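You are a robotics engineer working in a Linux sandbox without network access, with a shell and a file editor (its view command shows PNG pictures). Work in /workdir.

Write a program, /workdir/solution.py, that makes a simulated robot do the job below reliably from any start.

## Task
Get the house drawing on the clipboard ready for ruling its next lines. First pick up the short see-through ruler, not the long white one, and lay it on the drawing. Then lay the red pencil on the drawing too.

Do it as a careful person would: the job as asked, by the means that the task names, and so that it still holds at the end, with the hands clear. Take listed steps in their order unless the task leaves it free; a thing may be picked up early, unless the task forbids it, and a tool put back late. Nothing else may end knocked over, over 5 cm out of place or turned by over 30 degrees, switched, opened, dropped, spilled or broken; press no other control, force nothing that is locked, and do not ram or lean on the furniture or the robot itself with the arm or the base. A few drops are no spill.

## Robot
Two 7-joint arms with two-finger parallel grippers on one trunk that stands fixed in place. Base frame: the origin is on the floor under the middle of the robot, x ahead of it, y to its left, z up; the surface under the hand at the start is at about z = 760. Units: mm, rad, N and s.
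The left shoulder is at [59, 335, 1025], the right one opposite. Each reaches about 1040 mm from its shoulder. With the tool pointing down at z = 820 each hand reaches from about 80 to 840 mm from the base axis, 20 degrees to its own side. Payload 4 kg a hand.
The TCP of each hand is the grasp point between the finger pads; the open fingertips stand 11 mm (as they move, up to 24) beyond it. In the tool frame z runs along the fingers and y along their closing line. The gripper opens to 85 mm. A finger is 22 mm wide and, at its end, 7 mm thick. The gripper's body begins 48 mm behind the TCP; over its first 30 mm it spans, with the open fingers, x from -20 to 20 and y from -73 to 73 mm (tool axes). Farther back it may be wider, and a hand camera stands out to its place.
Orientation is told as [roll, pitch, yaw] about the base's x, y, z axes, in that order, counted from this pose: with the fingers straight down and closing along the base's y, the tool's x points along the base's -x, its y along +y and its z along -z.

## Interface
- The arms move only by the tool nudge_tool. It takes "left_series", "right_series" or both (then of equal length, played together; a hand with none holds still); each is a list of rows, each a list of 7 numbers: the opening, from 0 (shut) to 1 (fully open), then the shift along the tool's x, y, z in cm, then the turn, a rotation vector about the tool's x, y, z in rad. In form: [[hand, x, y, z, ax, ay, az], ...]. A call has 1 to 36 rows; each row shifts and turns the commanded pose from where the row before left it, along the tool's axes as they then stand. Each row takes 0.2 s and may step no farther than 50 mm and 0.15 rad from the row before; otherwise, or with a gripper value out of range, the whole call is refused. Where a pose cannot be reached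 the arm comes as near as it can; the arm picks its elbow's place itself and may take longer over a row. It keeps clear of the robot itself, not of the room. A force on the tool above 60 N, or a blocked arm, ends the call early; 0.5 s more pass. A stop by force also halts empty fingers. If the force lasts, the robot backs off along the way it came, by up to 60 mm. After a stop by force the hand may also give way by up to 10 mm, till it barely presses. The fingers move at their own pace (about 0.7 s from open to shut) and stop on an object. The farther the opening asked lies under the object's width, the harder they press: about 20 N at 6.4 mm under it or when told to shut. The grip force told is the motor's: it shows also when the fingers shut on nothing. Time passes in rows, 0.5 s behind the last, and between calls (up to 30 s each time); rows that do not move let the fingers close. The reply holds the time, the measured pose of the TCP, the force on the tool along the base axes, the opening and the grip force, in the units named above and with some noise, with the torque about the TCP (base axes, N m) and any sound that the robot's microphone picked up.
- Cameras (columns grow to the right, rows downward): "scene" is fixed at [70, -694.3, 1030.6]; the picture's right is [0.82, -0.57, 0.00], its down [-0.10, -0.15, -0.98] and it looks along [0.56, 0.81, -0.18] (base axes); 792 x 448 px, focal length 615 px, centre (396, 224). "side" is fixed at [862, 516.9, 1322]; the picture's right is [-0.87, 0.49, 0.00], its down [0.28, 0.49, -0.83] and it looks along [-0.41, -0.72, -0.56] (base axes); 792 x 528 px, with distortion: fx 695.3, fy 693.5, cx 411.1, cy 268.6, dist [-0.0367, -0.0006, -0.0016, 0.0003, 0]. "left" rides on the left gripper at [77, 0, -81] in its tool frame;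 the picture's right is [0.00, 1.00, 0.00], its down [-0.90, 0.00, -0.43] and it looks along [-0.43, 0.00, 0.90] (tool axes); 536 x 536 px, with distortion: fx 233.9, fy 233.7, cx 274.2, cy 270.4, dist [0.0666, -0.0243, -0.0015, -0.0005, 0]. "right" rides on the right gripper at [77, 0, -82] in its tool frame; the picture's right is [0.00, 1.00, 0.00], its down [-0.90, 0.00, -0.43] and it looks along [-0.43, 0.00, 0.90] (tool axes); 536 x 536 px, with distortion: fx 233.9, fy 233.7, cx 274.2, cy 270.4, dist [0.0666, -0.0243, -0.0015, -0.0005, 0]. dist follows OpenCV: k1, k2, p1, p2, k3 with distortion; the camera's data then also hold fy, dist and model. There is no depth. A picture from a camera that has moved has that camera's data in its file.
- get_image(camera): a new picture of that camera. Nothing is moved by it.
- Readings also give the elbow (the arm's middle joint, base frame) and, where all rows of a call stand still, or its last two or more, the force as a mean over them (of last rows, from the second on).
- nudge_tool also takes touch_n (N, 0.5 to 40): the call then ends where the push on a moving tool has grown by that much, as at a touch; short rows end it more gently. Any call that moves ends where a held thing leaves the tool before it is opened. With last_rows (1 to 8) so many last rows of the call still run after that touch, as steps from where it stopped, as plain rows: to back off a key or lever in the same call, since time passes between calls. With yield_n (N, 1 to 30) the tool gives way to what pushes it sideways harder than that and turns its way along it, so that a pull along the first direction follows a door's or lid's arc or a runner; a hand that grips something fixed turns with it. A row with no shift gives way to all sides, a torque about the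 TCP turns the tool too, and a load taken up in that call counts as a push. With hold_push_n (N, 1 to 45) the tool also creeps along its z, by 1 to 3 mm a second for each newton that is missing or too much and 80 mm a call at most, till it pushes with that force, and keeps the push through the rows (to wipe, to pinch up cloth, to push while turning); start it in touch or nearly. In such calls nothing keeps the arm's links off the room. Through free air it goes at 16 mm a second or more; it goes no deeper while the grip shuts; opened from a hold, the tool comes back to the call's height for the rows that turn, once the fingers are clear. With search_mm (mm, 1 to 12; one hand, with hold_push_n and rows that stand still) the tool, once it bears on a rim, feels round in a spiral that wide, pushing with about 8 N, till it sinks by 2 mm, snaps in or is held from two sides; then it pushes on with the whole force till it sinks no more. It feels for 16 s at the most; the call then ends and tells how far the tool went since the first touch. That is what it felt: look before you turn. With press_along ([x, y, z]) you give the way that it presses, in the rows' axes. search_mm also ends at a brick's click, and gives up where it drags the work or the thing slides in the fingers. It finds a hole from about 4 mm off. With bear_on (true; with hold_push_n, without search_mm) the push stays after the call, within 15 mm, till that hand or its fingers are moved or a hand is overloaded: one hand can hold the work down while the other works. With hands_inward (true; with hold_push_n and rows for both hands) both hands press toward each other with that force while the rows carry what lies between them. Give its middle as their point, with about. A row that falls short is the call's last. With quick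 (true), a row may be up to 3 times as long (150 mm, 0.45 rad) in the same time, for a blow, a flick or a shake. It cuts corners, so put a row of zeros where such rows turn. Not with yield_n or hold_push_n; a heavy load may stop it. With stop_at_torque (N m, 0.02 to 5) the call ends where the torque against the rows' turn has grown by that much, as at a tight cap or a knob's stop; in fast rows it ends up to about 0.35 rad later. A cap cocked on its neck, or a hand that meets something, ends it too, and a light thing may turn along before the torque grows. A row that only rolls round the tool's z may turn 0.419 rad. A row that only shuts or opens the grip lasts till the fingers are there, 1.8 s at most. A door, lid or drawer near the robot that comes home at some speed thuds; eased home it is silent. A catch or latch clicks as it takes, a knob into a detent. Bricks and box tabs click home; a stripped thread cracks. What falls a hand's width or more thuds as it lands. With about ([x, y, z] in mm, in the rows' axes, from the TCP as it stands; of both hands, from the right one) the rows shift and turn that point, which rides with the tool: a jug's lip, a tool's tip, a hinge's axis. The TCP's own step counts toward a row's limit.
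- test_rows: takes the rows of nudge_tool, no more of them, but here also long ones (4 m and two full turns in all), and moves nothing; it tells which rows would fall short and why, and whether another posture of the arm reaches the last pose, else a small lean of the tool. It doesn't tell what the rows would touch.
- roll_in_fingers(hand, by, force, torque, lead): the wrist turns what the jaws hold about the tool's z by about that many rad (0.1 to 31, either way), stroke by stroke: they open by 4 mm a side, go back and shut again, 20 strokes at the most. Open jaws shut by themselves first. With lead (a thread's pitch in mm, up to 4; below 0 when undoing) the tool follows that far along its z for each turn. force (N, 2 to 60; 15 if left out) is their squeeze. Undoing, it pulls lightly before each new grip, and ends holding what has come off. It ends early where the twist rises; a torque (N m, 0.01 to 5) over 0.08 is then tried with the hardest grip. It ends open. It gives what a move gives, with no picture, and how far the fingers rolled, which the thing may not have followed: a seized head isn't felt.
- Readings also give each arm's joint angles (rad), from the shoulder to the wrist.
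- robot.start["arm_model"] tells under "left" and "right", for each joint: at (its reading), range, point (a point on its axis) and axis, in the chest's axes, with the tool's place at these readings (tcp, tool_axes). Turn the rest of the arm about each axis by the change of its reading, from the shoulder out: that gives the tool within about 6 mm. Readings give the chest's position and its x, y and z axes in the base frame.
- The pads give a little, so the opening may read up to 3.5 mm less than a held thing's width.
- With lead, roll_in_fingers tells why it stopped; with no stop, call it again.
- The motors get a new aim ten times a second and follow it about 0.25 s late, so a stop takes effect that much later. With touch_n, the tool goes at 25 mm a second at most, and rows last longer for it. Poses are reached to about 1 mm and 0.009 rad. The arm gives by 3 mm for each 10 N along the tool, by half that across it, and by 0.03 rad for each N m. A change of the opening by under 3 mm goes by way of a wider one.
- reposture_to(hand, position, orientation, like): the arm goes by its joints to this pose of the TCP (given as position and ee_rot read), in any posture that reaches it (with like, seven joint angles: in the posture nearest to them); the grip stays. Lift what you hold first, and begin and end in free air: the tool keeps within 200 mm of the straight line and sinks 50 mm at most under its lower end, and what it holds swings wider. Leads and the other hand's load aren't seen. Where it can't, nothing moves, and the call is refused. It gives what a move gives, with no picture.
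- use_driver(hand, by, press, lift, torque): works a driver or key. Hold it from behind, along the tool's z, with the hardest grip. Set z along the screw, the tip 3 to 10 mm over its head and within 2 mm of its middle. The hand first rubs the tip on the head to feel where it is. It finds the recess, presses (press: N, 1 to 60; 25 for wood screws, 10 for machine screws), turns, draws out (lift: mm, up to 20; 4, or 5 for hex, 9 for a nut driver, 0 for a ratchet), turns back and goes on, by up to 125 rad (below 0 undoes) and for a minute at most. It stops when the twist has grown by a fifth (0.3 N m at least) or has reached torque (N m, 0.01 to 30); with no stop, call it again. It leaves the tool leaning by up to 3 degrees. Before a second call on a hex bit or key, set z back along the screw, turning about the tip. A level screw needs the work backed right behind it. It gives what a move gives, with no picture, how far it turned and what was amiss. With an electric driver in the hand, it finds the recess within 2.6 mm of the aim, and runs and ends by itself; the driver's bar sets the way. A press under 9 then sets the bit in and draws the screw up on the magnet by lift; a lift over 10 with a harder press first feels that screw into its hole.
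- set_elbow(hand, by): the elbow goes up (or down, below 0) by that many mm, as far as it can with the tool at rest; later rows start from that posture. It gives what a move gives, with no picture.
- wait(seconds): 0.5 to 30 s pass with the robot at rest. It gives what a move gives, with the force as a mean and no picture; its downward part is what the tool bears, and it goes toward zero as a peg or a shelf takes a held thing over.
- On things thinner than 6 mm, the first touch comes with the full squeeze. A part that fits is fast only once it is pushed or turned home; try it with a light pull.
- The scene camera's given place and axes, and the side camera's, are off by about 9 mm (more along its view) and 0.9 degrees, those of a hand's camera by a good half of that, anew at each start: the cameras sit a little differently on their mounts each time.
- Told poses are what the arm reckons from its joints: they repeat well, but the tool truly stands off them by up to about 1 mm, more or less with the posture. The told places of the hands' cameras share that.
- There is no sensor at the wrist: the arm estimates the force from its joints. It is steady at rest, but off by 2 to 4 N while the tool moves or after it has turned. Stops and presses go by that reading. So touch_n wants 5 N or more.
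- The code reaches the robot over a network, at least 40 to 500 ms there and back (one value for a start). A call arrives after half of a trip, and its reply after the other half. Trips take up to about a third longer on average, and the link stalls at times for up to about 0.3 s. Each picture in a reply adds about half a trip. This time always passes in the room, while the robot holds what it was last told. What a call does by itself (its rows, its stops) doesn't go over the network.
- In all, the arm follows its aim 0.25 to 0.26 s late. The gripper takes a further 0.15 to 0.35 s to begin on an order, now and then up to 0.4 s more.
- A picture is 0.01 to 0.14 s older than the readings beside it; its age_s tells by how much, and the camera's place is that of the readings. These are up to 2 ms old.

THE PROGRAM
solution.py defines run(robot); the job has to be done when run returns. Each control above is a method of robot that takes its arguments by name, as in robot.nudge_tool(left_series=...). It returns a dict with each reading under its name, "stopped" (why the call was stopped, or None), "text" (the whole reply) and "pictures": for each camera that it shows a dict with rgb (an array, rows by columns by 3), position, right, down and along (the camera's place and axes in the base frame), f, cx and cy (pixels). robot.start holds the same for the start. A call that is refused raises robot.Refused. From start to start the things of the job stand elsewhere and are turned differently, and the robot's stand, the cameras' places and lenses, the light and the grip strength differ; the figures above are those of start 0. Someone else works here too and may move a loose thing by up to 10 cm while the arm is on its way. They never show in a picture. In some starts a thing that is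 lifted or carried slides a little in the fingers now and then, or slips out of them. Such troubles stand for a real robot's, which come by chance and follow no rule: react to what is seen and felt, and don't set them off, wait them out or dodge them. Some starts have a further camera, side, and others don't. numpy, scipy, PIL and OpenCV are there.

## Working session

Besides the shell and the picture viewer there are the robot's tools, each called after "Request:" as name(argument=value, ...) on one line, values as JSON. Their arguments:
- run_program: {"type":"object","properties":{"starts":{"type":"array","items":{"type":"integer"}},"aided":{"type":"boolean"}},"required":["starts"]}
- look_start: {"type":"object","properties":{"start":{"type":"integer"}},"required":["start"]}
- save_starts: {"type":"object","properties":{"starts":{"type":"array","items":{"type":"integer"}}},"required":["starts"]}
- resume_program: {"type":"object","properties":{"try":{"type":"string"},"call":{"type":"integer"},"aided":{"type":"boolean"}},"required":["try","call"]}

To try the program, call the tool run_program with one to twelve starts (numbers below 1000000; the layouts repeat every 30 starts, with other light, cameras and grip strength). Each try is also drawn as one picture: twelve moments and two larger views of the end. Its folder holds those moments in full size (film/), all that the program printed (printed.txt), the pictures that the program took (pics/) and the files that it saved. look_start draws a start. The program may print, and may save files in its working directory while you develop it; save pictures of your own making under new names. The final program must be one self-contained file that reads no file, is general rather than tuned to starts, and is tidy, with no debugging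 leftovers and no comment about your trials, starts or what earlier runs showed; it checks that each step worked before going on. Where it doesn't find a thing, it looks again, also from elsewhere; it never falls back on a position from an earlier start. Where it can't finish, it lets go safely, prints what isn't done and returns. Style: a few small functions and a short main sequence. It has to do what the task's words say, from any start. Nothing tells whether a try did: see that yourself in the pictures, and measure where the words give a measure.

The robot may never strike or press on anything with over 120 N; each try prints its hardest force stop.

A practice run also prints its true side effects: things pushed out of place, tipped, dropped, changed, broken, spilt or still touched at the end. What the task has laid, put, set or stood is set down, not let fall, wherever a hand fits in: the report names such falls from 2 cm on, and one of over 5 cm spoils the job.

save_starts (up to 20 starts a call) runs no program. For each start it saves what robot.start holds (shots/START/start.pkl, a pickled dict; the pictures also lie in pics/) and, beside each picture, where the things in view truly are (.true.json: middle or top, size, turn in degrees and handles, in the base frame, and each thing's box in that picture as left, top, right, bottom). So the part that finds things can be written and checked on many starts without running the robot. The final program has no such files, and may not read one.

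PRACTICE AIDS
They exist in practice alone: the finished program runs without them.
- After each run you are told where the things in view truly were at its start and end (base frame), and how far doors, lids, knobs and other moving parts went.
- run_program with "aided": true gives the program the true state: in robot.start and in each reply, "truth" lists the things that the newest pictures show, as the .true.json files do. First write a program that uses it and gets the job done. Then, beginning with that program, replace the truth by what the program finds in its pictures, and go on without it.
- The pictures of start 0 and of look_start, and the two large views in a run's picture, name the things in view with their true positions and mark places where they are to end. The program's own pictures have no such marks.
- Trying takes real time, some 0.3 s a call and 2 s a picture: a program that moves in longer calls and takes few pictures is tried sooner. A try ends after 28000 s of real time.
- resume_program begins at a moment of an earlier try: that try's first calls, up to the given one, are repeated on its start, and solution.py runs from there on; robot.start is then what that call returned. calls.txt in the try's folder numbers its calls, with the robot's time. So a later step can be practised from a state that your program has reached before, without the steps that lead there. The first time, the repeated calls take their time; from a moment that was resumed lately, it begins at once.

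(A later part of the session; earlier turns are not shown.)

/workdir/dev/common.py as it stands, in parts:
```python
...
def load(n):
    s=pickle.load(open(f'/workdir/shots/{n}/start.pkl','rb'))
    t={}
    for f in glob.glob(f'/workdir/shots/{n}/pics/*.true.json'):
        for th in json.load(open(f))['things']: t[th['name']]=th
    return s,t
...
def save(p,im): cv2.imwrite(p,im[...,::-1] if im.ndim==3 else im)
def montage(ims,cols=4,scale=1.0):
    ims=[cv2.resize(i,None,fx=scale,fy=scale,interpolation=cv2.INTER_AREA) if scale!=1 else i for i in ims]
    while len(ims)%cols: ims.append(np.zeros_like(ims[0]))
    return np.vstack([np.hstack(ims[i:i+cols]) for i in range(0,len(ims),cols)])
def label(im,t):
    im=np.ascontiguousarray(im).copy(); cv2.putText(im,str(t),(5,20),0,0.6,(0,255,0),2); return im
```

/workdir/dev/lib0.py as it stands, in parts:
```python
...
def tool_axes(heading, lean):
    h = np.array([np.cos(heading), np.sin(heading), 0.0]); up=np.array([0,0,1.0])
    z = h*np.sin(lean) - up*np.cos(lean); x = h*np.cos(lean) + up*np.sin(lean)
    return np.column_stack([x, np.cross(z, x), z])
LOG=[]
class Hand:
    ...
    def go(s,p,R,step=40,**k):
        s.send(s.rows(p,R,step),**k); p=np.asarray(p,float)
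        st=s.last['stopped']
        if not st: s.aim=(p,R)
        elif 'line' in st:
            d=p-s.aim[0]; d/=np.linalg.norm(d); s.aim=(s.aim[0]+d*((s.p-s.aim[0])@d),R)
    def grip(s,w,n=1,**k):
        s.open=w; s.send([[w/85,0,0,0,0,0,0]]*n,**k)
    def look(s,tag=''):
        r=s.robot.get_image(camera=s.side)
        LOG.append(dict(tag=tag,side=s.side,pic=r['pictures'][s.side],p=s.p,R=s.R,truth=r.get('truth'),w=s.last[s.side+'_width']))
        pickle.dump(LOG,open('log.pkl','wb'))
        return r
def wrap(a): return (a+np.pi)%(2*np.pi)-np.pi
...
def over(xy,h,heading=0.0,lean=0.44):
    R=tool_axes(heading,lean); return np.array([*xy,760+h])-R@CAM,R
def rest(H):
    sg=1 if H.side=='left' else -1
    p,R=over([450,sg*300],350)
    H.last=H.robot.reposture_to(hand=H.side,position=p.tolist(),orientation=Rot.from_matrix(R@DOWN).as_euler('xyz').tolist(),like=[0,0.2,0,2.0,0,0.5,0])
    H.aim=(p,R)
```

View /workdir/dev/o.png

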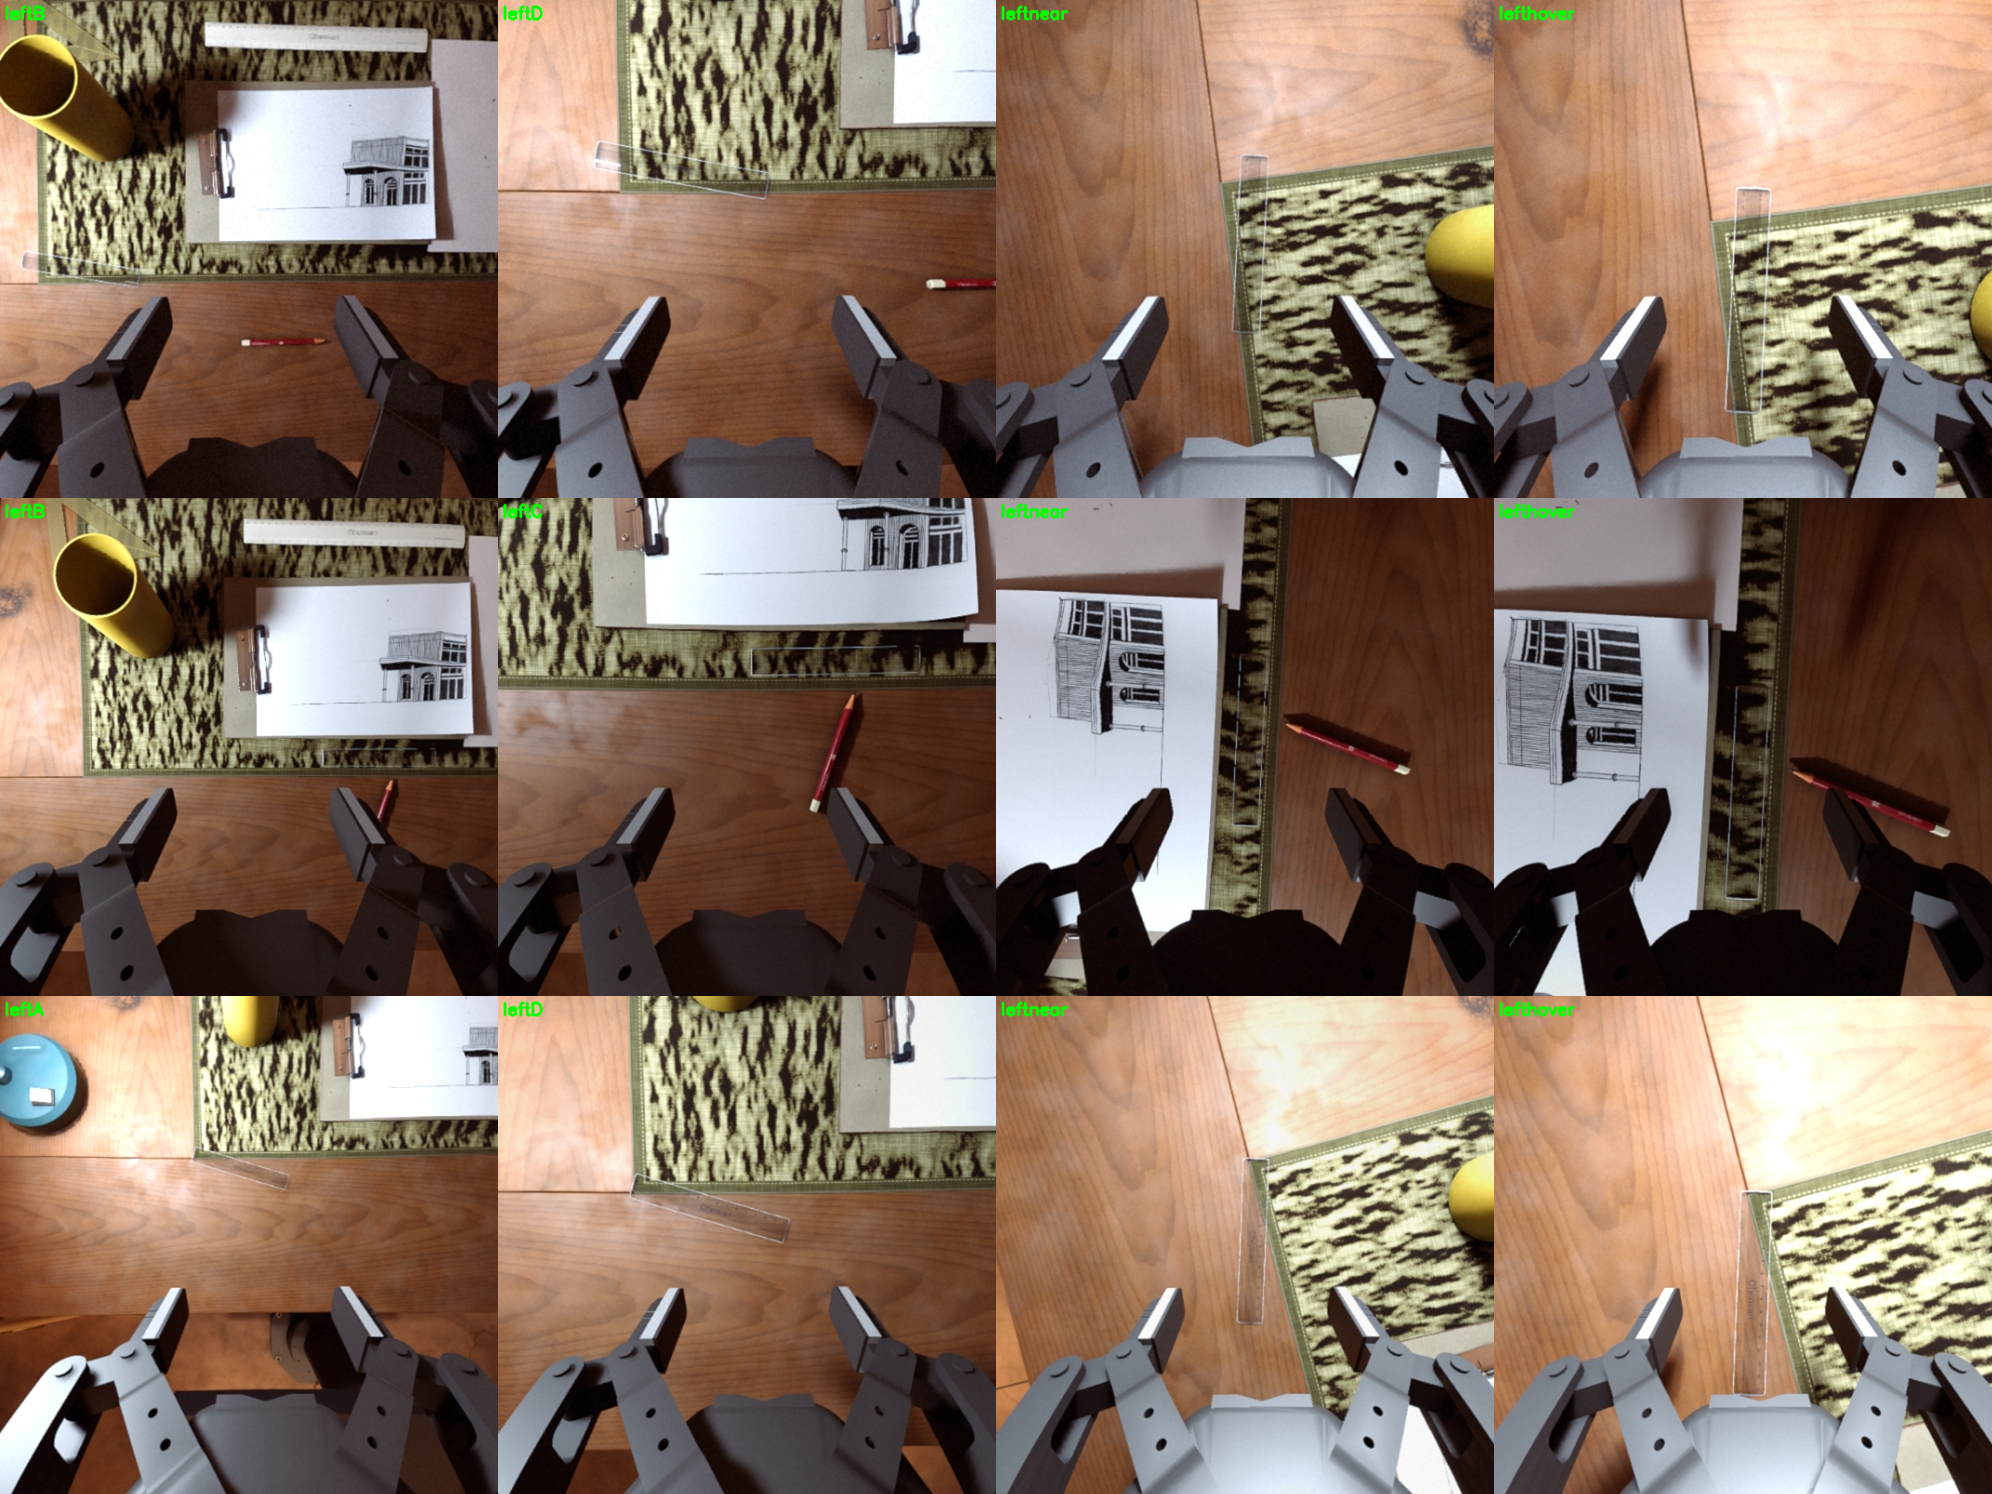

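```bash
cd /workdir; cat dev/lib0.py > solution.py; cat >> solution.py <<'E'
def run(robot):
    out=open('res.txt','w')
    T={t['name']:t for t in robot.start['truth']}
    H=Hand(robot,'left'); name='short ruler'
    LOG.append(dict(tag='start',side=H.side,pic=robot.start['pictures'][H.side],p=H.p,R=H.R,truth=robot.start['truth'],w=85))
    rest(Hand(robot,'right')); rest(H)
    def tr(tag):
        T.update({t['name']:t for t in H.look(tag)['truth']}); return [T[name][k] for k in('centre','yaw','foot_top_z')]
    tr('A'); H.go(*over([640,100],320)); tr('B')
    corner=np.array([-11,0,23.])
    at=lambda xy,z,R: np.array([*xy,z])-R@corner
    wf=lambda: (H.last['left_width'],H.last['left_finger_force'],'X' if H.last['stopped'] else '')
    D=np.array(T['house drawing']['centre'][:2])+[-5,35]
    for rep in range(2):
      for lean in (0.27,0.44,0.62):
       for w in (23.2,22.6)[::1-2*rep]:
        t=T[name]; xy=np.array(t['centre'][:2]); a=np.radians(t['yaw'])
        rad=np.arctan2(*(xy-[0,200])[::-1])
        if abs(wrap(a-rad))>np.pi/2: a=wrap(a+np.pi)
        R=tool_axes(a,lean); paper=xy[0]>660
        H.open=85; H.go(at(xy,790,R),R)
        H.open=33; H.go(at(xy,767,R),R,step=10)
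        H.go(at(xy,755,R),R,step=0.7,touch_n=5); z=(H.p+H.R@corner)[2]
        H.go(H.aim[0]-[0,0,1.5],R)
        H.grip(w); g=wf()
        H.go(at(xy,782,R),R,step=3); l=wf(); c=d=None
        if l[1]>0.6:
            to,R=(np.array([480,60]),tool_axes(-1.2,lean)) if paper else (D,tool_axes(-0.6,lean))
            H.go(at(to,782,R),R,step=15)
            c=wf()
        if c and c[1]>0.6:
            H.go(at(to,769,R),R,step=5); H.go(at(to,755,R),R,step=1.0,touch_n=5); d=wf()[:2]
            H.grip(33)
        H.go(H.aim[0]+[0,0,30],H.aim[1],step=10); H.open=85; H.go(H.aim[0]+[0,0,[0.1,40,100][len(LOG)%3]],H.aim[1])
        print(lean,w,'paper' if paper else 'desk','z %.1f'%z,g,l,c,d,tr('after'),file=out,flush=True)
E
```

```text
(no output)
```

Request:
run_program(starts=[18,12,17,9,13], aided=true)

```text
start 18: the program ran to its end; ended at 238 s after 135 calls; force stops 0; side effects: none; picture: runs/009_start18/film.png
truly, at the start (base frame, mm): short ruler middle [430.0, 111.0, 761.0], turned -174.0 degrees; house drawing middle [710.0, 0.0, 764.0], its own corners [[605.0, 148.0, 763.0], [605.0, -147.0, 776.0], [815.0, -149.0, 765.0], [815.0, 148.0, 763.0]], 100% lying open; two B pencil middle [348.0, 10.0, 764.0], turned 0.0 degrees; scrap paper sheet middle [735.0, -256.0, 760.0], its own corners [[587.0, -149.0, 760.0], [585.0, -359.0, 760.0], [882.0, -362.0, 760.0], [884.0, -152.0, 760.0]], 100% lying open; pencil pot middle [757.0, 307.0, 810.0], turned -90.0 degrees; wire clip middle [715.0, 138.0, 766.0], turned to 0.4 degrees (shut -1.0, open 75.0); eraser middle [620.0, -440.0, 766.0], turned -20.0 degrees; clipboard middle [714.0, 23.0, 764.0], turned -90.0 degrees; instrument drawer middle [497.0, 0.0, 659.0], slid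 to 0.0 (shut 0.0, open 320.0); eraser drawer middle [497.0, -407.0, 659.0], slid to 0.0 (shut 0.0, open 320.0); hard pencil middle [650.0, -500.0, 764.0], turned -8.0 degrees; lamp switch middle [618.0, 607.0, 793.0], turned to 10.0 degrees (shut -10.0, open 10.0)
truly, at the end (base frame, mm): short ruler middle [709.0, 38.0, 767.0], turned 145.0 degrees; house drawing middle [712.0, 3.0, 765.0], its own corners [[606.0, 150.0, 770.0], [608.0, -144.0, 777.0], [817.0, -145.0, 765.0], [815.0, 152.0, 763.0]], 100% lying open; two B pencil middle [348.0, 10.0, 764.0], turned 0.0 degrees; clipboard middle [714.0, 23.0, 764.0], turned -90.0 degrees; wire clip middle [715.0, 138.0, 766.0], turned to 0.4 degrees (shut -1.0, open 75.0); long ruler middle [888.0, 10.0, 761.0], turned 88.0 degrees; pencil pot middle [757.0, 307.0, 810.0], turned -90.0 degrees; art brush middle [950.0, -20.0, 765.0], turned -87.0 degrees; eraser middle [620.0, -440.0, 766.0], turned -20.0 degrees; scrap paper sheet middle [735.0, -256.0, 760.0], its own corners [[587.0, -149.0, 760.0], [585.0, -359.0, 760.0], [882.0, -362.0, 760.0], [884.0, -152.0, 760.0]], 100% lying open; instrument drawer middle [497.0, 0.0, 659.0], slid to 0.0 (shut 0.0, open 320.0); ink pad middle [992.0, 190.0, 767.0], turned -90.0 degrees; eraser drawer middle [497.0, -407.0, 659.0], slid to 0.0 (shut 0.0, open 320.0); sponge middle [1050.0, 20.0, 776.0]; hard pencil middle [650.0, -500.0, 764.0], turned -8.0 degrees; soft pencil middle [645.0, -535.0, 764.0], turned 3.0 degrees
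truly, parts that move: wire clip turns from -1 (shut) to 75 (open) degrees: 0.4 at the start, 0.4 to 0.4 on the way, 0.4 at the end; instrument drawer slides from 0 (shut) to 320 (open) mm: 0 at the start, 0 to 0 on the way, 0 at the end; eraser drawer slides from 0 (shut) to 320 (open) mm: 0 at the start, 0 to 0 on the way, 0 at the end; lamp switch turns from -10 (shut) to 10 (open) degrees: 10 at the start, 10 to 10 on the way, 10 at the end; ink pad lid turns from 0 (shut) to 172 (open) degrees: 172 at the start, 172 to 172 on the way, 172 at the end

start 12: the program ran to its end; ended at 300 s after 147 calls; force stops 0; side effects: none; picture: runs/009_start12/film.png
truly, at the start (base frame, mm): short ruler middle [410.0, 145.0, 761.0], turned 38.0 degrees; house drawing middle [760.0, 50.0, 764.0], its own corners [[655.0, 198.0, 763.0], [655.0, -97.0, 776.0], [865.0, -98.0, 765.0], [865.0, 198.0, 763.0]], 100% lying open; two B pencil middle [467.0, -245.0, 764.0], turned 122.0 degrees; eraser middle [670.0, -390.0, 766.0], turned -20.0 degrees; hard pencil middle [700.0, -450.0, 764.0], turned -8.0 degrees; soft pencil middle [695.0, -485.0, 764.0], turned 3.0 degrees; eraser drawer middle [547.0, -357.0, 659.0], slid to 0.0 (shut 0.0, open 320.0); scrap paper sheet middle [785.0, -206.0, 760.0], its own corners [[637.0, -99.0, 760.0], [635.0, -309.0, 760.0], [932.0, -312.0, 760.0], [934.0, -102.0, 760.0]], 100% lying open; wire clip middle [765.0, 188.0, 766.0], turned to 0.4 degrees (shut -1.0, open 75.0); colour pencil middle [890.0, -385.0, 764.0], turned 1.0 degrees; clipboard middle [764.0, 73.0, 764.0], turned -90.0 degrees; colour pencil middle [900.0, -350.0, 764.0], turned -2.0 degrees; shavings drawer middle [766.0, -615.0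, 781.0], slid to 0.0 (shut 0.0, open 50.0); instrument drawer middle [547.0, 50.0, 659.0], slid to 0.0 (shut 0.0, open 320.0); pencil pot middle [807.0, 357.0, 810.0], turned -90.0 degrees; sharpener crank middle [770.0, -684.0, 819.0], turned to 0.0 degrees (shut 0.0, open 360.0)
truly, at the end (base frame, mm): short ruler middle [757.0, 85.0, 766.0], turned -34.0 degrees; house drawing middle [756.0, 51.0, 766.0], its own corners [[658.0, 203.0, 767.0], [643.0, -90.0, 775.0], [853.0, -103.0, 765.0], [867.0, 194.0, 763.0]], 100% lying open; two B pencil middle [467.0, -245.0, 764.0], turned 122.0 degrees; clipboard middle [764.0, 73.0, 764.0], turned -90.0 degrees; wire clip middle [765.0, 187.0, 766.0], turned to 0.4 degrees (shut -1.0, open 75.0); long ruler middle [938.0, 60.0, 761.0], turned 88.0 degrees; pencil pot middle [807.0, 357.0, 810.0], turned -90.0 degrees; art brush middle [1000.0, 30.0, 765.0], turned -87.0 degrees; instrument drawer middle [547.0, 50.0, 659.0], slid to 0.0 (shut 0.0, open 320.0); scrap paper sheet middle [785.0, -206.0, 760.0], its own corners [[637.0, -99.0, 760.0], [635.0, -309.0, 760.0], [932.0, -312.0, 760.0], [934.0, -102.0, 760.0]], 100% lying open; eraser middle [670.0, -390.0, 766.0], turned -20.0 degrees; ink pad middle [1042.0, 240.0, 767.0], turned -90.0 degrees; eraser drawer middle [547.0, -357.0, 659.0], slid to 0.0 (shut 0.0, open 320.0); sponge middle [1100.0, 70.0, 776.0]; hard pencil middle [700.0, -450.0, 764.0], turned -8.0 degrees; soft pencil middle [695.0, -485.0, 764.0], turned 3.0 degrees
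truly, parts that move: eraser drawer slides from 0 (shut) to 320 (open) mm: 0 at the start, 0 to 0 on the way, 0 at the end; wire clip turns from -1 (shut) to 75 (open) degrees: 0.4 at the start, 0.3 to 0.4 on the way, 0.4 at the end; shavings drawer slides from 0 (shut) to 50 (open) mm: 0 at the start, 0 to 0 on the way, 0 at the end; instrument drawer slides from 0 (shut) to 320 (open) mm: 0 at the start, 0 to 0 on the way, 0 at the end; sharpener crank turns from 0 (shut) to 360 (open) degrees: 0 at the start, 0 to 0 on the way, 0 at the end; pencil drawer slides from 0 (shut) to 320 (open) mm: 0 at the start, 0 to 0 on the way, 0 at the end; ink pad lid turns from 0 (shut) to 172 (open) degrees: 172 at the start, 172 to 172 on the way, 172 at the end

start 17: the program ran to its end; ended at 226 s after 132 calls; force stops 0; side effects: none; picture: runs/009_start17/film.png
truly, at the start (base frame, mm): short ruler middle [389.0, 40.0, 761.0], turned 50.0 degrees; house drawing middle [760.0, 50.0, 764.0], its own corners [[655.0, 198.0, 763.0], [655.0, -97.0, 776.0], [865.0, -99.0, 765.0], [865.0, 198.0, 763.0]], 100% lying open; two B pencil middle [400.0, -226.0, 764.0], turned 6.0 degrees; eraser middle [670.0, -390.0, 766.0], turned -20.0 degrees; hard pencil middle [700.0, -450.0, 764.0], turned -8.0 degrees; soft pencil middle [695.0, -485.0, 764.0], turned 3.0 degrees; scrap paper sheet middle [785.0, -206.0, 760.0], its own corners [[637.0, -99.0, 760.0], [635.0, -309.0, 760.0], [932.0, -312.0, 760.0], [934.0, -102.0, 760.0]], 100% lying open; wire clip middle [765.0, 188.0, 766.0], turned to 0.4 degrees (shut -1.0, open 75.0); clipboard middle [764.0, 73.0, 764.0], turned -90.0 degrees; colour pencil middle [890.0, -385.0, 764.0], turned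 1.0 degrees; colour pencil middle [900.0, -350.0, 764.0], turned -2.0 degrees; pencil pot middle [807.0, 357.0, 810.0], turned -90.0 degrees; shavings drawer middle [766.0, -615.0, 781.0], slid to 0.0 (shut 0.0, open 50.0)
truly, at the end (base frame, mm): short ruler middle [561.0, 67.0, 761.0], turned -56.0 degrees; house drawing middle [759.0, 50.0, 765.0], its own corners [[657.0, 200.0, 769.0], [652.0, -94.0, 775.0], [862.0, -100.0, 766.0], [866.0, 197.0, 763.0]], 100% lying open; two B pencil middle [400.0, -226.0, 764.0], turned 6.0 degrees; clipboard middle [764.0, 73.0, 764.0], turned -90.0 degrees; wire clip middle [765.0, 188.0, 766.0], turned to 0.4 degrees (shut -1.0, open 75.0); long ruler middle [938.0, 60.0, 761.0], turned 88.0 degrees; pencil pot middle [807.0, 357.0, 810.0], turned -90.0 degrees; art brush middle [1000.0, 30.0, 765.0], turned -87.0 degrees; scrap paper sheet middle [785.0, -206.0, 760.0], its own corners [[637.0, -99.0, 760.0], [635.0, -309.0, 760.0], [932.0, -312.0, 760.0], [934.0, -102.0, 760.0]], 100% lying open; eraser middle [670.0, -390.0, 766.0], turned -20.0 degrees; ink pad middle [1042.0, 240.0, 767.0], turned -90.0 degrees; sponge middle [1100.0, 70.0, 776.0]; hard pencil middle [700.0, -450.0, 764.0], turned -8.0 degrees; soft pencil middle [695.0, -485.0, 764.0], turned 3.0 degrees; ink pad lid middle [1115.0, 240.0, 777.0], turned to 172.0 degrees (shut 0.0, open 172.0); tumbler middle [1085.0, -150.0, 806.0], turned -90.0 degrees
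truly, parts that move: wire clip turns from -1 (shut) to 75 (open) degrees: 0.4 at the start, 0.4 to 0.4 on the way, 0.4 at the end; shavings drawer slides from 0 (shut) to 50 (open) mm: 0 at the start, 0 to 0 on the way, 0 at the end; ink pad lid turns from 0 (shut) to 172 (open) degrees: 172 at the start, 172 to 172 on the way, 172 at the end

start 9: the program ran to its end; ended at 223 s after 126 calls; force stops 0; side effects: ruler was dropped, not set down; short ruler was let fall 7 cm into its place; picture: runs/009_start9/film.png
truly, at the start (base frame, mm): short ruler middle [554.0, 352.0, 761.0], turned -8.0 degrees; house drawing middle [760.0, 50.0, 764.0], its own corners [[655.0, 198.0, 763.0], [655.0, -97.0, 776.0], [865.0, -99.0, 765.0], [865.0, 198.0, 763.0]], 100% lying open; two B pencil middle [428.0, -10.0, 764.0], turned -176.0 degrees; wire clip middle [765.0, 188.0, 766.0], turned to 0.4 degrees (shut -1.0, open 75.0); pencil pot middle [807.0, 357.0, 810.0], turned -90.0 degrees
truly, at the end (base frame, mm): short ruler middle [476.0, 55.0, 765.0], turned -70.0 degrees; house drawing middle [758.0, 50.0, 765.0], its own corners [[656.0, 201.0, 765.0], [650.0, -94.0, 773.0], [860.0, -100.0, 766.0], [866.0, 196.0, 763.0]], 100% lying open; two B pencil middle [425.0, -11.0, 764.0], turned -177.0 degrees; clipboard middle [764.0, 73.0, 764.0], turned -90.0 degrees; eraser middle [670.0, -390.0, 766.0], turned -20.0 degrees; wire clip middle [765.0, 188.0, 766.0], turned to 0.4 degrees (shut -1.0, open 75.0); hard pencil middle [700.0, -450.0, 764.0], turned -8.0 degrees; soft pencil middle [695.0, -485.0, 764.0], turned 3.0 degrees; scrap paper sheet middle [785.0, -206.0, 760.0], its own corners [[637.0, -99.0, 760.0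], [635.0, -309.0, 760.0], [932.0, -312.0, 760.0], [934.0, -102.0, 760.0]], 100% lying open
truly, parts that move: wire clip turns from -1 (shut) to 75 (open) degrees: 0.4 at the start, 0.4 to 0.4 on the way, 0.4 at the end; lamp switch turns from -10 (shut) to 10 (open) degrees: 10 at the start, 10 to 10 on the way, 10 at the end; lamp head turns from -25 (shut) to 20 (open) degrees: 0 at the start, 0 to 0 on the way, 0 at the end; ink pad lid turns from 0 (shut) to 172 (open) degrees: 172 at the start, 172 to 172 on the way, 172 at the end

start 13: the program ran to its end; ended at 287 s after 161 calls; force stops 0; side effects: none; picture: runs/009_start13/film.png
truly, at the start (base frame, mm): short ruler middle [570.0, 313.0, 761.0], turned -153.0 degrees; house drawing middle [760.0, 50.0, 764.0], its own corners [[655.0, 198.0, 763.0], [655.0, -97.0, 776.0], [865.0, -99.0, 765.0], [865.0, 198.0, 763.0]], 100% lying open; two B pencil middle [542.0, -3.0, 764.0], turned 40.0 degrees; scrap paper sheet middle [785.0, -206.0, 760.0], its own corners [[637.0, -99.0, 760.0], [635.0, -309.0, 760.0], [932.0, -312.0, 760.0], [934.0, -102.0, 760.0]], 100% lying open; clipboard middle [764.0, 73.0, 764.0], turned -90.0 degrees; eraser middle [670.0, -390.0, 766.0], turned -20.0 degrees; pencil pot middle [807.0, 357.0, 810.0], turned -90.0 degrees; wire clip middle [765.0, 188.0, 766.0], turned to 0.4 degrees (shut -1.0, open 75.0); lamp switch middle [668.0, 657.0, 793.0], turned to 10.0 degrees (shut -10.0, open 10.0)
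truly, at the end (base frame, mm): short ruler middle [480.0, 61.0, 761.0], turned 111.0 degrees; house drawing middle [761.0, 52.0, 765.0], its own corners [[657.0, 200.0, 765.0], [656.0, -95.0, 774.0], [865.0, -97.0, 765.0], [866.0, 200.0, 763.0]], 100% lying open; two B pencil middle [542.0, -3.0, 764.0], turned 40.0 degrees; clipboard middle [764.0, 73.0, 764.0], turned -90.0 degrees; wire clip middle [765.0, 188.0, 766.0], turned to 0.4 degrees (shut -1.0, open 75.0); eraser middle [670.0, -390.0, 766.0], turned -20.0 degrees; hard pencil middle [700.0, -450.0, 764.0], turned -8.0 degrees; soft pencil middle [695.0, -485.0, 764.0], turned 3.0 degrees; scrap paper sheet middle [785.0, -206.0, 760.0], its own corners [[637.0, -99.0, 760.0], [635.0, -309.0, 760.0], [932.0, -312.0, 760.0], [934.0, -102.0, 760.0]], 100% lying open
truly, parts that move: wire clip turns from -1 (shut) to 75 (open) degrees: 0.4 at the start, 0.4 to 0.4 on the way, 0.4 at the end; lamp switch turns from -10 (shut) to 10 (open) degrees: 10 at the start, 10 to 10 on the way, 10 at the end; ink pad lid turns from 0 (shut) to 172 (open) degrees: 172 at the start, 172 to 172 on the way, 172 at the end
```

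```bash
cd /workdir; for d in $(ls -d runs/* | tail -5); do echo $d; cat $d/res.txt | tr -d "',[]" | sed 's/\.0 / /g'; done; cd dev; python3 -c "
from common import *
ims=[]
for n in (18,12,17,9):
    L=pickle.load(open(f'../runs/009_start{n}/log.pkl','rb'))
    ims+=[label(e['pic']['rgb'],n) for e in L if e['tag']=='after' and e['p'][0]>640][:2]
save('o.png',montage(ims,4,0.93))
"
```

```text
runs/009_start12
0.27 23.2 desk z 760.1 (24 3 ) (24 2.6 ) (24 2.4 ) (24 2.3) 757 85 764 -34 763 765.0
0.27 22.6 paper z 762.7 (35.5 2.8 ) (24 3.1 ) (22.4 0.1 X) None 732 75 765 -44 763 767.0
0.44 23.2 paper z 762.7 (25.2 4 ) (25.2 4.1 ) (25.2 3.8 ) (25.2 4.1) 481 60 761 -69 760 762.0
0.44 22.6 desk z 759.1 (24.5 2.7 X) (24 3.2 ) (24 3.1 ) (24 3.6) 756 87 766 -33 765 767.0
0.62 23.2 paper z 762.6 (24.5 2.2 ) (24.5 1.9 ) (24.5 1.8 ) (24.5 2.4) 481 60 761 -69 760 762.0
0.62 22.6 desk z 759 (23.6 4.6 X) (23.6 3.6 ) (23.6 3 ) (23.6 2.8) 758 86 766 -35 763 769.0
0.27 22.6 paper z 762.8 (24 3.7 ) (24 3.3 ) (22.4 0.1 X) None 527 63 761 -60 760 762.0
0.27 23.2 desk z 759.3 (24 3.2 ) (24 3.1 ) (24 2.5 ) (24 2.3) 757 87 767 -34 764 769.0
0.44 22.6 paper z 762.6 (25.2 6.2 ) (22.4 0.2 X) None None 760 88 767 -35 764 770.0
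0.44 23.2 paper z 762.7 (30.4 3.2 ) (22.8 0.1 X) None None 769 96 767 -29 763 771.0
0.62 22.6 paper z 762.8 (25.2 6.1 ) (25.2 5.9 ) (25.2 5.6 ) (25.2 5.3) 482 61 761 -68 760 762.0
0.62 23.2 desk z 759.4 (24.5 1.4 ) (24.5 1.3 ) (24.5 2 ) (24.5 2.2) 757 85 766 -34 764 769.0
runs/009_start13
0.27 23.2 desk z 760.2 (24 2.1 ) (24 1.9 ) (23.6 1.7 ) (24 2.4) 755 84 764 145 763 765.0
0.27 22.6 paper z 763.8 (24 2.8 ) (24 2.2 ) (24 2.8 ) (24 2.7) 479 61 761 112 760 762.0
0.44 23.2 desk z 760 (24 2 ) (24 1.6 ) (24 2 ) (24 2.1) 755 84 764 145 763 765.0
0.44 22.6 paper z 763.7 (24.8 6.9 ) (24.8 6.8 ) (24.8 7.2 ) (24.8 6.5) 481 61 761 112 760 762.0
0.62 23.2 desk z 760.2 (24 2.6 ) (24 2.3 ) (24 2.8 ) (24 2.5) 756 84 765 145 763 766.0
0.62 22.6 paper z 763.9 (25.2 4.8 ) (25.2 5.2 ) (25.2 4.8 ) (25.2 4.7) 479 62 761 109 760 762.0
0.27 22.6 desk z 760.3 (23.6 2.2 X) (23.6 2.2 ) (23.6 1.9 ) (23.6 1.6) 758 86 765 146 763 766.0
0.27 23.2 paper z 763.6 (24.8 3.3 ) (24.8 2.6 ) (24.8 2.6 ) (24.8 4.7) 480 61 761 111 760 762.0
0.44 22.6 desk z 760 (24 2.7 ) (23.6 2.1 ) (24 2.4 ) (23.6 2.4) 758 87 766 146 763 768.0
0.44 23.2 paper z 763.7 (25.2 5.1 ) (25.2 4.4 ) (25.2 4.6 ) (25.2 5.3) 482 61 761 111 760 762.0
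0.62 22.6 desk z 760.1 (24 2.7 X) (23.6 2.5 ) (23.6 2.5 ) (23.6 2.9) 757 85 766 145 764 767.0
0.62 23.2 paper z 763.9 (25.2 4.4 ) (25.2 4.4 ) (25.2 4.8 ) (25.2 4.8) 480 61 761 111 760 762.0
runs/009_start17
0.27 23.2 desk z 761.9 (23.2 0.5 ) (22.8 0.1 ) None None 449 77 761 50 760 762.0
0.27 22.6 desk z 760.6 (23.9 2.6 ) (23.9 2.1 ) (22.8 0.1 ) None 512 79 761 33 760 762.0
0.44 23.2 desk z 760.2 (23.9 2.6 ) (23.9 2.1 ) (23.9 2.2 ) (23.9 1.8) 756 86 764 -32 763 765.0
0.44 22.6 paper z 764.4 (23.2 2.1 ) (22 0.1 ) None None 757 84 765 -32 763 767.0
0.62 23.2 paper z 764.5 (24.7 3.9 ) (24.7 4.1 ) (24.7 3.7 ) (24.7 3.8) 479 59 761 -69 760 762.0
0.62 22.6 desk z 760.6 (23.9 3.2 ) (23.9 2.3 ) (22.4 0.1 X) None 575 69 761 -57 760 762.0
0.27 22.6 desk z 760.4 (37.6 0 X) (22.4 0 ) None None 577 70 761 -57 760 762.0
0.27 23.2 desk z 760.6 (23.9 2.1 ) (23.9 1.6 ) (23.9 1.5 ) (23.9 2.0) 755 84 765 -34 764 767.0
0.44 22.6 paper z 764.5 (22 0.1 ) (22.4 0 ) None None 753 87 767 -32 764 769.0
0.44 23.2 paper z 764.4 (24.3 3.2 ) (24.3 2.6 ) (24.3 2.5 ) (24.3 2.4) 480 60 761 -68 760 762.0
0.62 22.6 desk z 760.5 (16 0 ) (22.8 0 X) None None 477 58 761 -68 760 762.0
0.62 23.2 desk z 760.4 (24.3 1.8 ) (24.3 1.6 ) (23.2 0.1 ) None 561 67 761 -56 760 762.0
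runs/009_start18
0.27 23.2 desk z 760 (22.9 0.1 ) (22.9 0.1 ) None None 481 192 761 -174 760 762.0
0.27 22.6 desk z 759.9 (23.9 4 ) (23.5 2.8 ) (23.5 2.6 ) (23.5 2.3) 705 36 764 146 763 765.0
0.44 23.2 paper z 763.7 (25.2 11.2 ) (25.2 10.9 ) (25.2 11.6 ) (25.2 11.3) 480 60 761 108 760 762.0
0.44 22.6 desk z 760.1 (22.5 19.8 ) (22.9 0 X) None None 482 59 761 108 760 762.0
0.62 23.2 desk z 760 (24.4 1.9 ) (24.4 2 ) (24.4 1.6 ) (24.4 2.1) 707 37 766 145 763 770.0
0.62 22.6 paper z 763.7 (25.2 10.3 ) (25.2 10.8 ) (22.5 0 ) None 482 62 761 112 760 762.0
0.27 22.6 desk z 760 (22.5 0 X) (22.5 0 ) None None 482 62 761 112 760 762.0
0.27 23.2 desk z 760.1 (23.9 1.8 ) (23.9 2 ) (23.9 2.4 ) (23.9 1.5) 706 37 766 146 763 770.0
0.44 22.6 paper z 763.7 (23.9 40.6 ) (22.5 0 X) None None 705 38 767 147 763 771.0
0.44 23.2 paper z 763.7 (25.6 2.8 ) (23.5 4.8 ) (22.1 0.1 X) None 637 45 765 138 763 767.0
0.62 22.6 desk z 763.9 (24.4 5.3 ) (24.4 4.9 ) (23.9 4.2 ) (23.9 3.9) 708 35 767 145 763 771.0
0.62 23.2 paper z 763.9 (23.5 0.3 ) (23.1 0.1 ) None None 709 38 767 145 763 771.0
runs/009_start9
0.27 23.2 desk z 760.1 (24.1 1.2 ) (24.1 1.1 ) (24.1 1.4 ) (24.1 1.4) 755 84 764 -35 763 765.0
0.27 22.6 paper z 763.9 (24.8 5.2 ) (24.8 4.4 ) (24.8 4.9 ) (24.8 5.3) 478 61 761 -69 760 762.0
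0.44 23.2 desk z 759.9 (24.1 2.7 ) (24.1 2.6 ) (24.1 2.3 ) (24.1 2.7) 755 84 764 -34 763 765.0
0.44 22.6 paper z 763.5 (20.7 1.3 ) (22.8 0 ) None None 755 86 767 -35 763 770.0
0.62 23.2 paper z 763.5 (23.5 1.6 ) (23.5 0.8 ) (23.5 0.6 ) None 479 55 765 -72 760 769.0
0.62 22.6 desk z 759.8 (23.5 1.2 ) (22.8 0.1 ) None None 479 55 765 -72 760 769.0
0.27 22.6 desk z 759.8 (23.1 1.8 ) (22.8 0.1 ) None None 478 55 765 -72 760 770.0
0.27 23.2 desk z 759.8 (23.5 0.3 ) (23.1 0 ) None None 477 55 765 -71 760 770.0
0.44 22.6 desk z 759.9 (23.1 1.3 ) (22.8 0 ) None None 477 55 765 -71 760 769.0
0.44 23.2 desk z 760 (23.5 0.5 ) (23.1 0 ) None None 477 55 765 -71 760 769.0
0.62 22.6 desk z 760 (23.5 1.2 ) (22.8 0 ) None None 476 55 765 -70 760 769.0
0.62 23.2 desk z 760 (23.5 1.5 ) (23.1 0 ) None None 476 55 765 -70 760 769.0
```

View /workdir/dev/o.png

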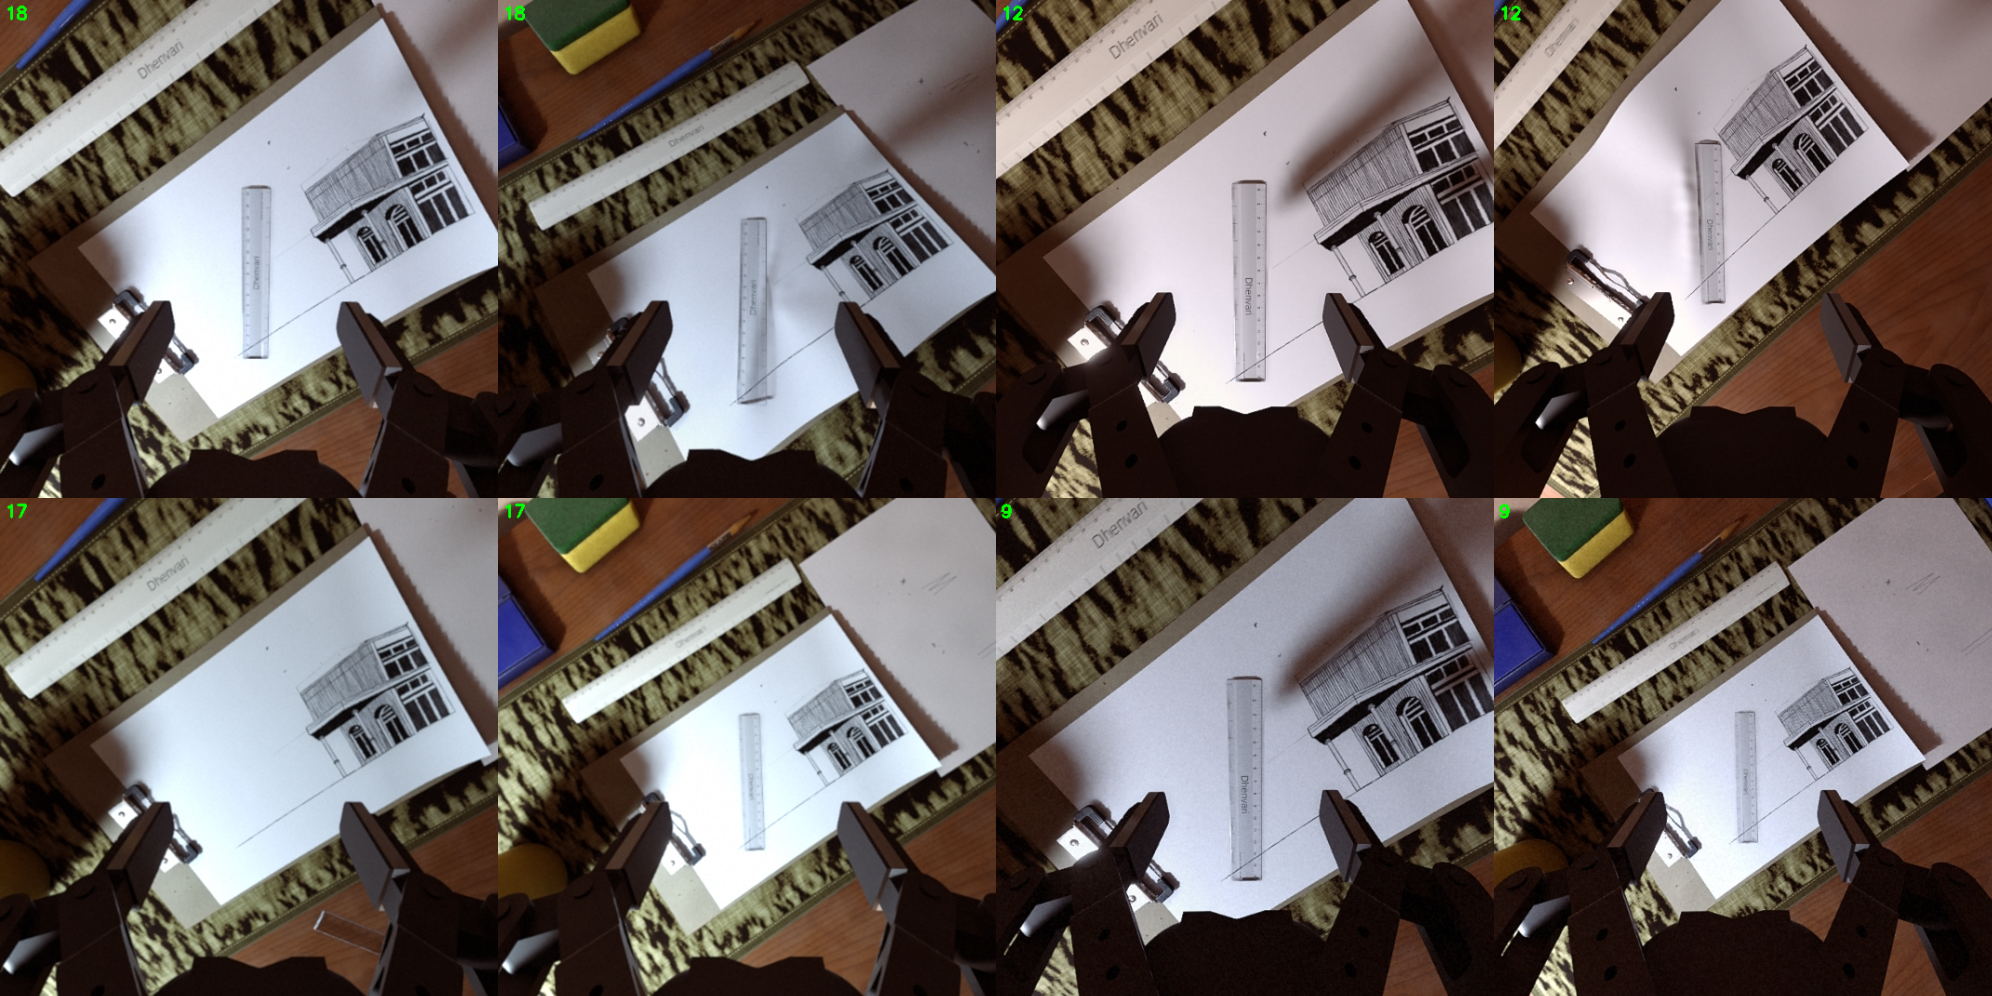

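```bash
cd /workdir; cat dev/lib0.py > solution.py; cat >> solution.py <<'E'
def run(robot):
    out=open('res.txt','w')
    T={t['name']:t for t in robot.start['truth']}
    H=Hand(robot,'left'); name='short ruler'
    rest(Hand(robot,'right')); rest(H)
    def tr():
        T.update({t['name']:t for t in robot.get_image(camera='left')['truth']})
        t=T[name]; xy=np.array(t['centre'][:2]); a=np.radians(t['yaw'])
        if abs(wrap(a+0.2))>np.pi/2: a=wrap(a+np.pi)
        return xy,a
    corner=np.array([-11,0,23.])
    at=lambda xy,z,R: np.array([*xy,z])-R@corner
    wf=lambda: (H.last['left_width'],H.last['left_finger_force'],'X' if H.last['stopped'] else '')
    xy,a=tr(); R=tool_axes(a,0.3); H.go(at(xy,780,R),R); xy,a=tr()
    for rep in range(2):
     for lean in (0.3,0.55,0.78):
      for pre in (1.5,5):
       for w in (23.6,23.2):
        R=tool_axes(a,lean)
        H.open=33; H.go(at(xy,775,R),R); H.go(at(xy,763,R),R,step=10)
        H.go(at(xy,755,R),R,step=0.7,touch_n=5); z=(H.p+H.R@corner)[2]
        H.go(H.aim[0]-[0,0,pre],R)
        H.grip(w); g=wf()
        H.go(at(xy,778,R),R,step=3); l=wf(); c=None
        if l[1]>0.35:
            to,a=(np.array([490,250]),0.5) if xy[1]<100 else (np.array([490,-30]),-0.8); R=tool_axes(a,lean)
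            H.go(at(to,778,R),R,step=15)
            c=wf()
        print(lean,pre,w,g,l,c,'OK' if c and c[1]>0.35 else 'BAD',file=out,flush=True)
        H.go(H.aim[0]-[0,0,24],H.aim[1],step=1.5,touch_n=5); H.grip(33); H.go(H.aim[0]+[0,0,15],H.aim[1],step=10)
        xy,a=tr()
E
```

```text
(no output)
```

Request:
run_program(starts=[10,17], aided=true)

```text
start 10: the program ran to its end; ended at 503 s after 262 calls; force stops 0; side effects: none; picture: runs/010_start10/film.png
truly, at the start (base frame, mm): short ruler middle [507.0, 81.0, 761.0], turned 155.0 degrees; house drawing middle [760.0, 50.0, 764.0], its own corners [[655.0, 198.0, 763.0], [655.0, -97.0, 776.0], [865.0, -98.0, 765.0], [865.0, 198.0, 763.0]], 100% lying open; two B pencil middle [445.0, -318.0, 764.0], turned 129.0 degrees; eraser middle [670.0, -390.0, 766.0], turned -20.0 degrees; hard pencil middle [700.0, -450.0, 764.0], turned -8.0 degrees; soft pencil middle [695.0, -485.0, 764.0], turned 3.0 degrees; scrap paper sheet middle [785.0, -206.0, 760.0], its own corners [[637.0, -99.0, 760.0], [635.0, -309.0, 760.0], [932.0, -312.0, 760.0], [934.0, -102.0, 760.0]], 100% lying open; wire clip middle [765.0, 188.0, 766.0], turned to 0.4 degrees (shut -1.0, open 75.0); clipboard middle [764.0, 73.0, 764.0], turned -90.0 degrees; colour pencil middle [890.0, -385.0, 764.0], turned 1.0 degrees; colour pencil middle [900.0, -350.0, 764.0], turned -2.0 degrees; pencil pot middle [807.0, 357.0, 810.0], turned -90.0 degrees; shavings drawer middle [766.0, -615.0, 781.0], slid to 0.0 (shut 0.0, open 50.0)
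truly, at the end (base frame, mm): short ruler middle [491.0, 122.0, 761.0], turned 175.0 degrees; house drawing middle [760.0, 50.0, 764.0], its own corners [[655.0, 198.0, 763.0], [655.0, -97.0, 776.0], [865.0, -98.0, 765.0], [865.0, 198.0, 763.0]], 100% lying open; two B pencil middle [445.0, -318.0, 764.0], turned 129.0 degrees; clipboard middle [764.0, 73.0, 764.0], turned -90.0 degrees; wire clip middle [765.0, 188.0, 766.0], turned to 0.4 degrees (shut -1.0, open 75.0); eraser middle [670.0, -390.0, 766.0], turned -20.0 degrees; hard pencil middle [700.0, -450.0, 764.0], turned -8.0 degrees; scrap paper sheet middle [785.0, -206.0, 760.0], its own corners [[637.0, -99.0, 760.0], [635.0, -309.0, 760.0], [932.0, -312.0, 760.0], [934.0, -102.0, 760.0]], 100% lying open; soft pencil middle [695.0, -485.0, 764.0], turned 3.0 degrees
truly, parts that move: wire clip turns from -1 (shut) to 75 (open) degrees: 0.4 at the start, 0.4 to 0.4 on the way, 0.4 at the end; shavings drawer slides from 0 (shut) to 50 (open) mm: 0 at the start, 0 to 0 on the way, 0 at the end; lamp switch turns from -10 (shut) to 10 (open) degrees: 10 at the start, 10 to 10 on the way, 10 at the end

start 17: the program ran to its end; ended at 410 s after 263 calls; force stops 0; side effects: none; picture: runs/010_start17/film.png
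truly, at the start (base frame, mm): short ruler middle [389.0, 40.0, 761.0], turned 50.0 degrees; house drawing middle [760.0, 50.0, 764.0], its own corners [[655.0, 198.0, 763.0], [655.0, -97.0, 776.0], [865.0, -99.0, 765.0], [865.0, 198.0, 763.0]], 100% lying open; two B pencil middle [400.0, -226.0, 764.0], turned 6.0 degrees; eraser middle [670.0, -390.0, 766.0], turned -20.0 degrees; hard pencil middle [700.0, -450.0, 764.0], turned -8.0 degrees; soft pencil middle [695.0, -485.0, 764.0], turned 3.0 degrees; scrap paper sheet middle [785.0, -206.0, 760.0], its own corners [[637.0, -99.0, 760.0], [635.0, -309.0, 760.0], [932.0, -312.0, 760.0], [934.0, -102.0, 760.0]], 100% lying open; wire clip middle [765.0, 188.0, 766.0], turned to 0.4 degrees (shut -1.0, open 75.0); clipboard middle [764.0, 73.0, 764.0], turned -90.0 degrees; colour pencil middle [890.0, -385.0, 764.0], turned 1.0 degrees; colour pencil middle [900.0, -350.0, 764.0], turned -2.0 degrees; pencil pot middle [807.0, 357.0, 810.0], turned -90.0 degrees; shavings drawer middle [766.0, -615.0, 781.0], slid to 0.0 (shut 0.0, open 50.0)
truly, at the end (base frame, mm): short ruler middle [490.0, -3.0, 761.0], turned -38.0 degrees; house drawing middle [760.0, 50.0, 764.0], its own corners [[655.0, 198.0, 763.0], [655.0, -97.0, 776.0], [865.0, -99.0, 765.0], [865.0, 198.0, 763.0]], 100% lying open; two B pencil middle [400.0, -226.0, 764.0], turned 6.0 degrees; clipboard middle [764.0, 73.0, 764.0], turned -90.0 degrees; wire clip middle [765.0, 188.0, 766.0], turned to 0.4 degrees (shut -1.0, open 75.0); scrap paper sheet middle [785.0, -206.0, 760.0], its own corners [[637.0, -99.0, 760.0], [635.0, -309.0, 760.0], [932.0, -312.0, 760.0], [934.0, -102.0, 760.0]], 100% lying open; eraser middle [670.0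, -390.0, 766.0], turned -20.0 degrees; hard pencil middle [700.0, -450.0, 764.0], turned -8.0 degrees; soft pencil middle [695.0, -485.0, 764.0], turned 3.0 degrees
truly, parts that move: wire clip turns from -1 (shut) to 75 (open) degrees: 0.4 at the start, 0.4 to 0.4 on the way, 0.4 at the end; shavings drawer slides from 0 (shut) to 50 (open) mm: 0 at the start, 0 to 0 on the way, 0 at the end
```

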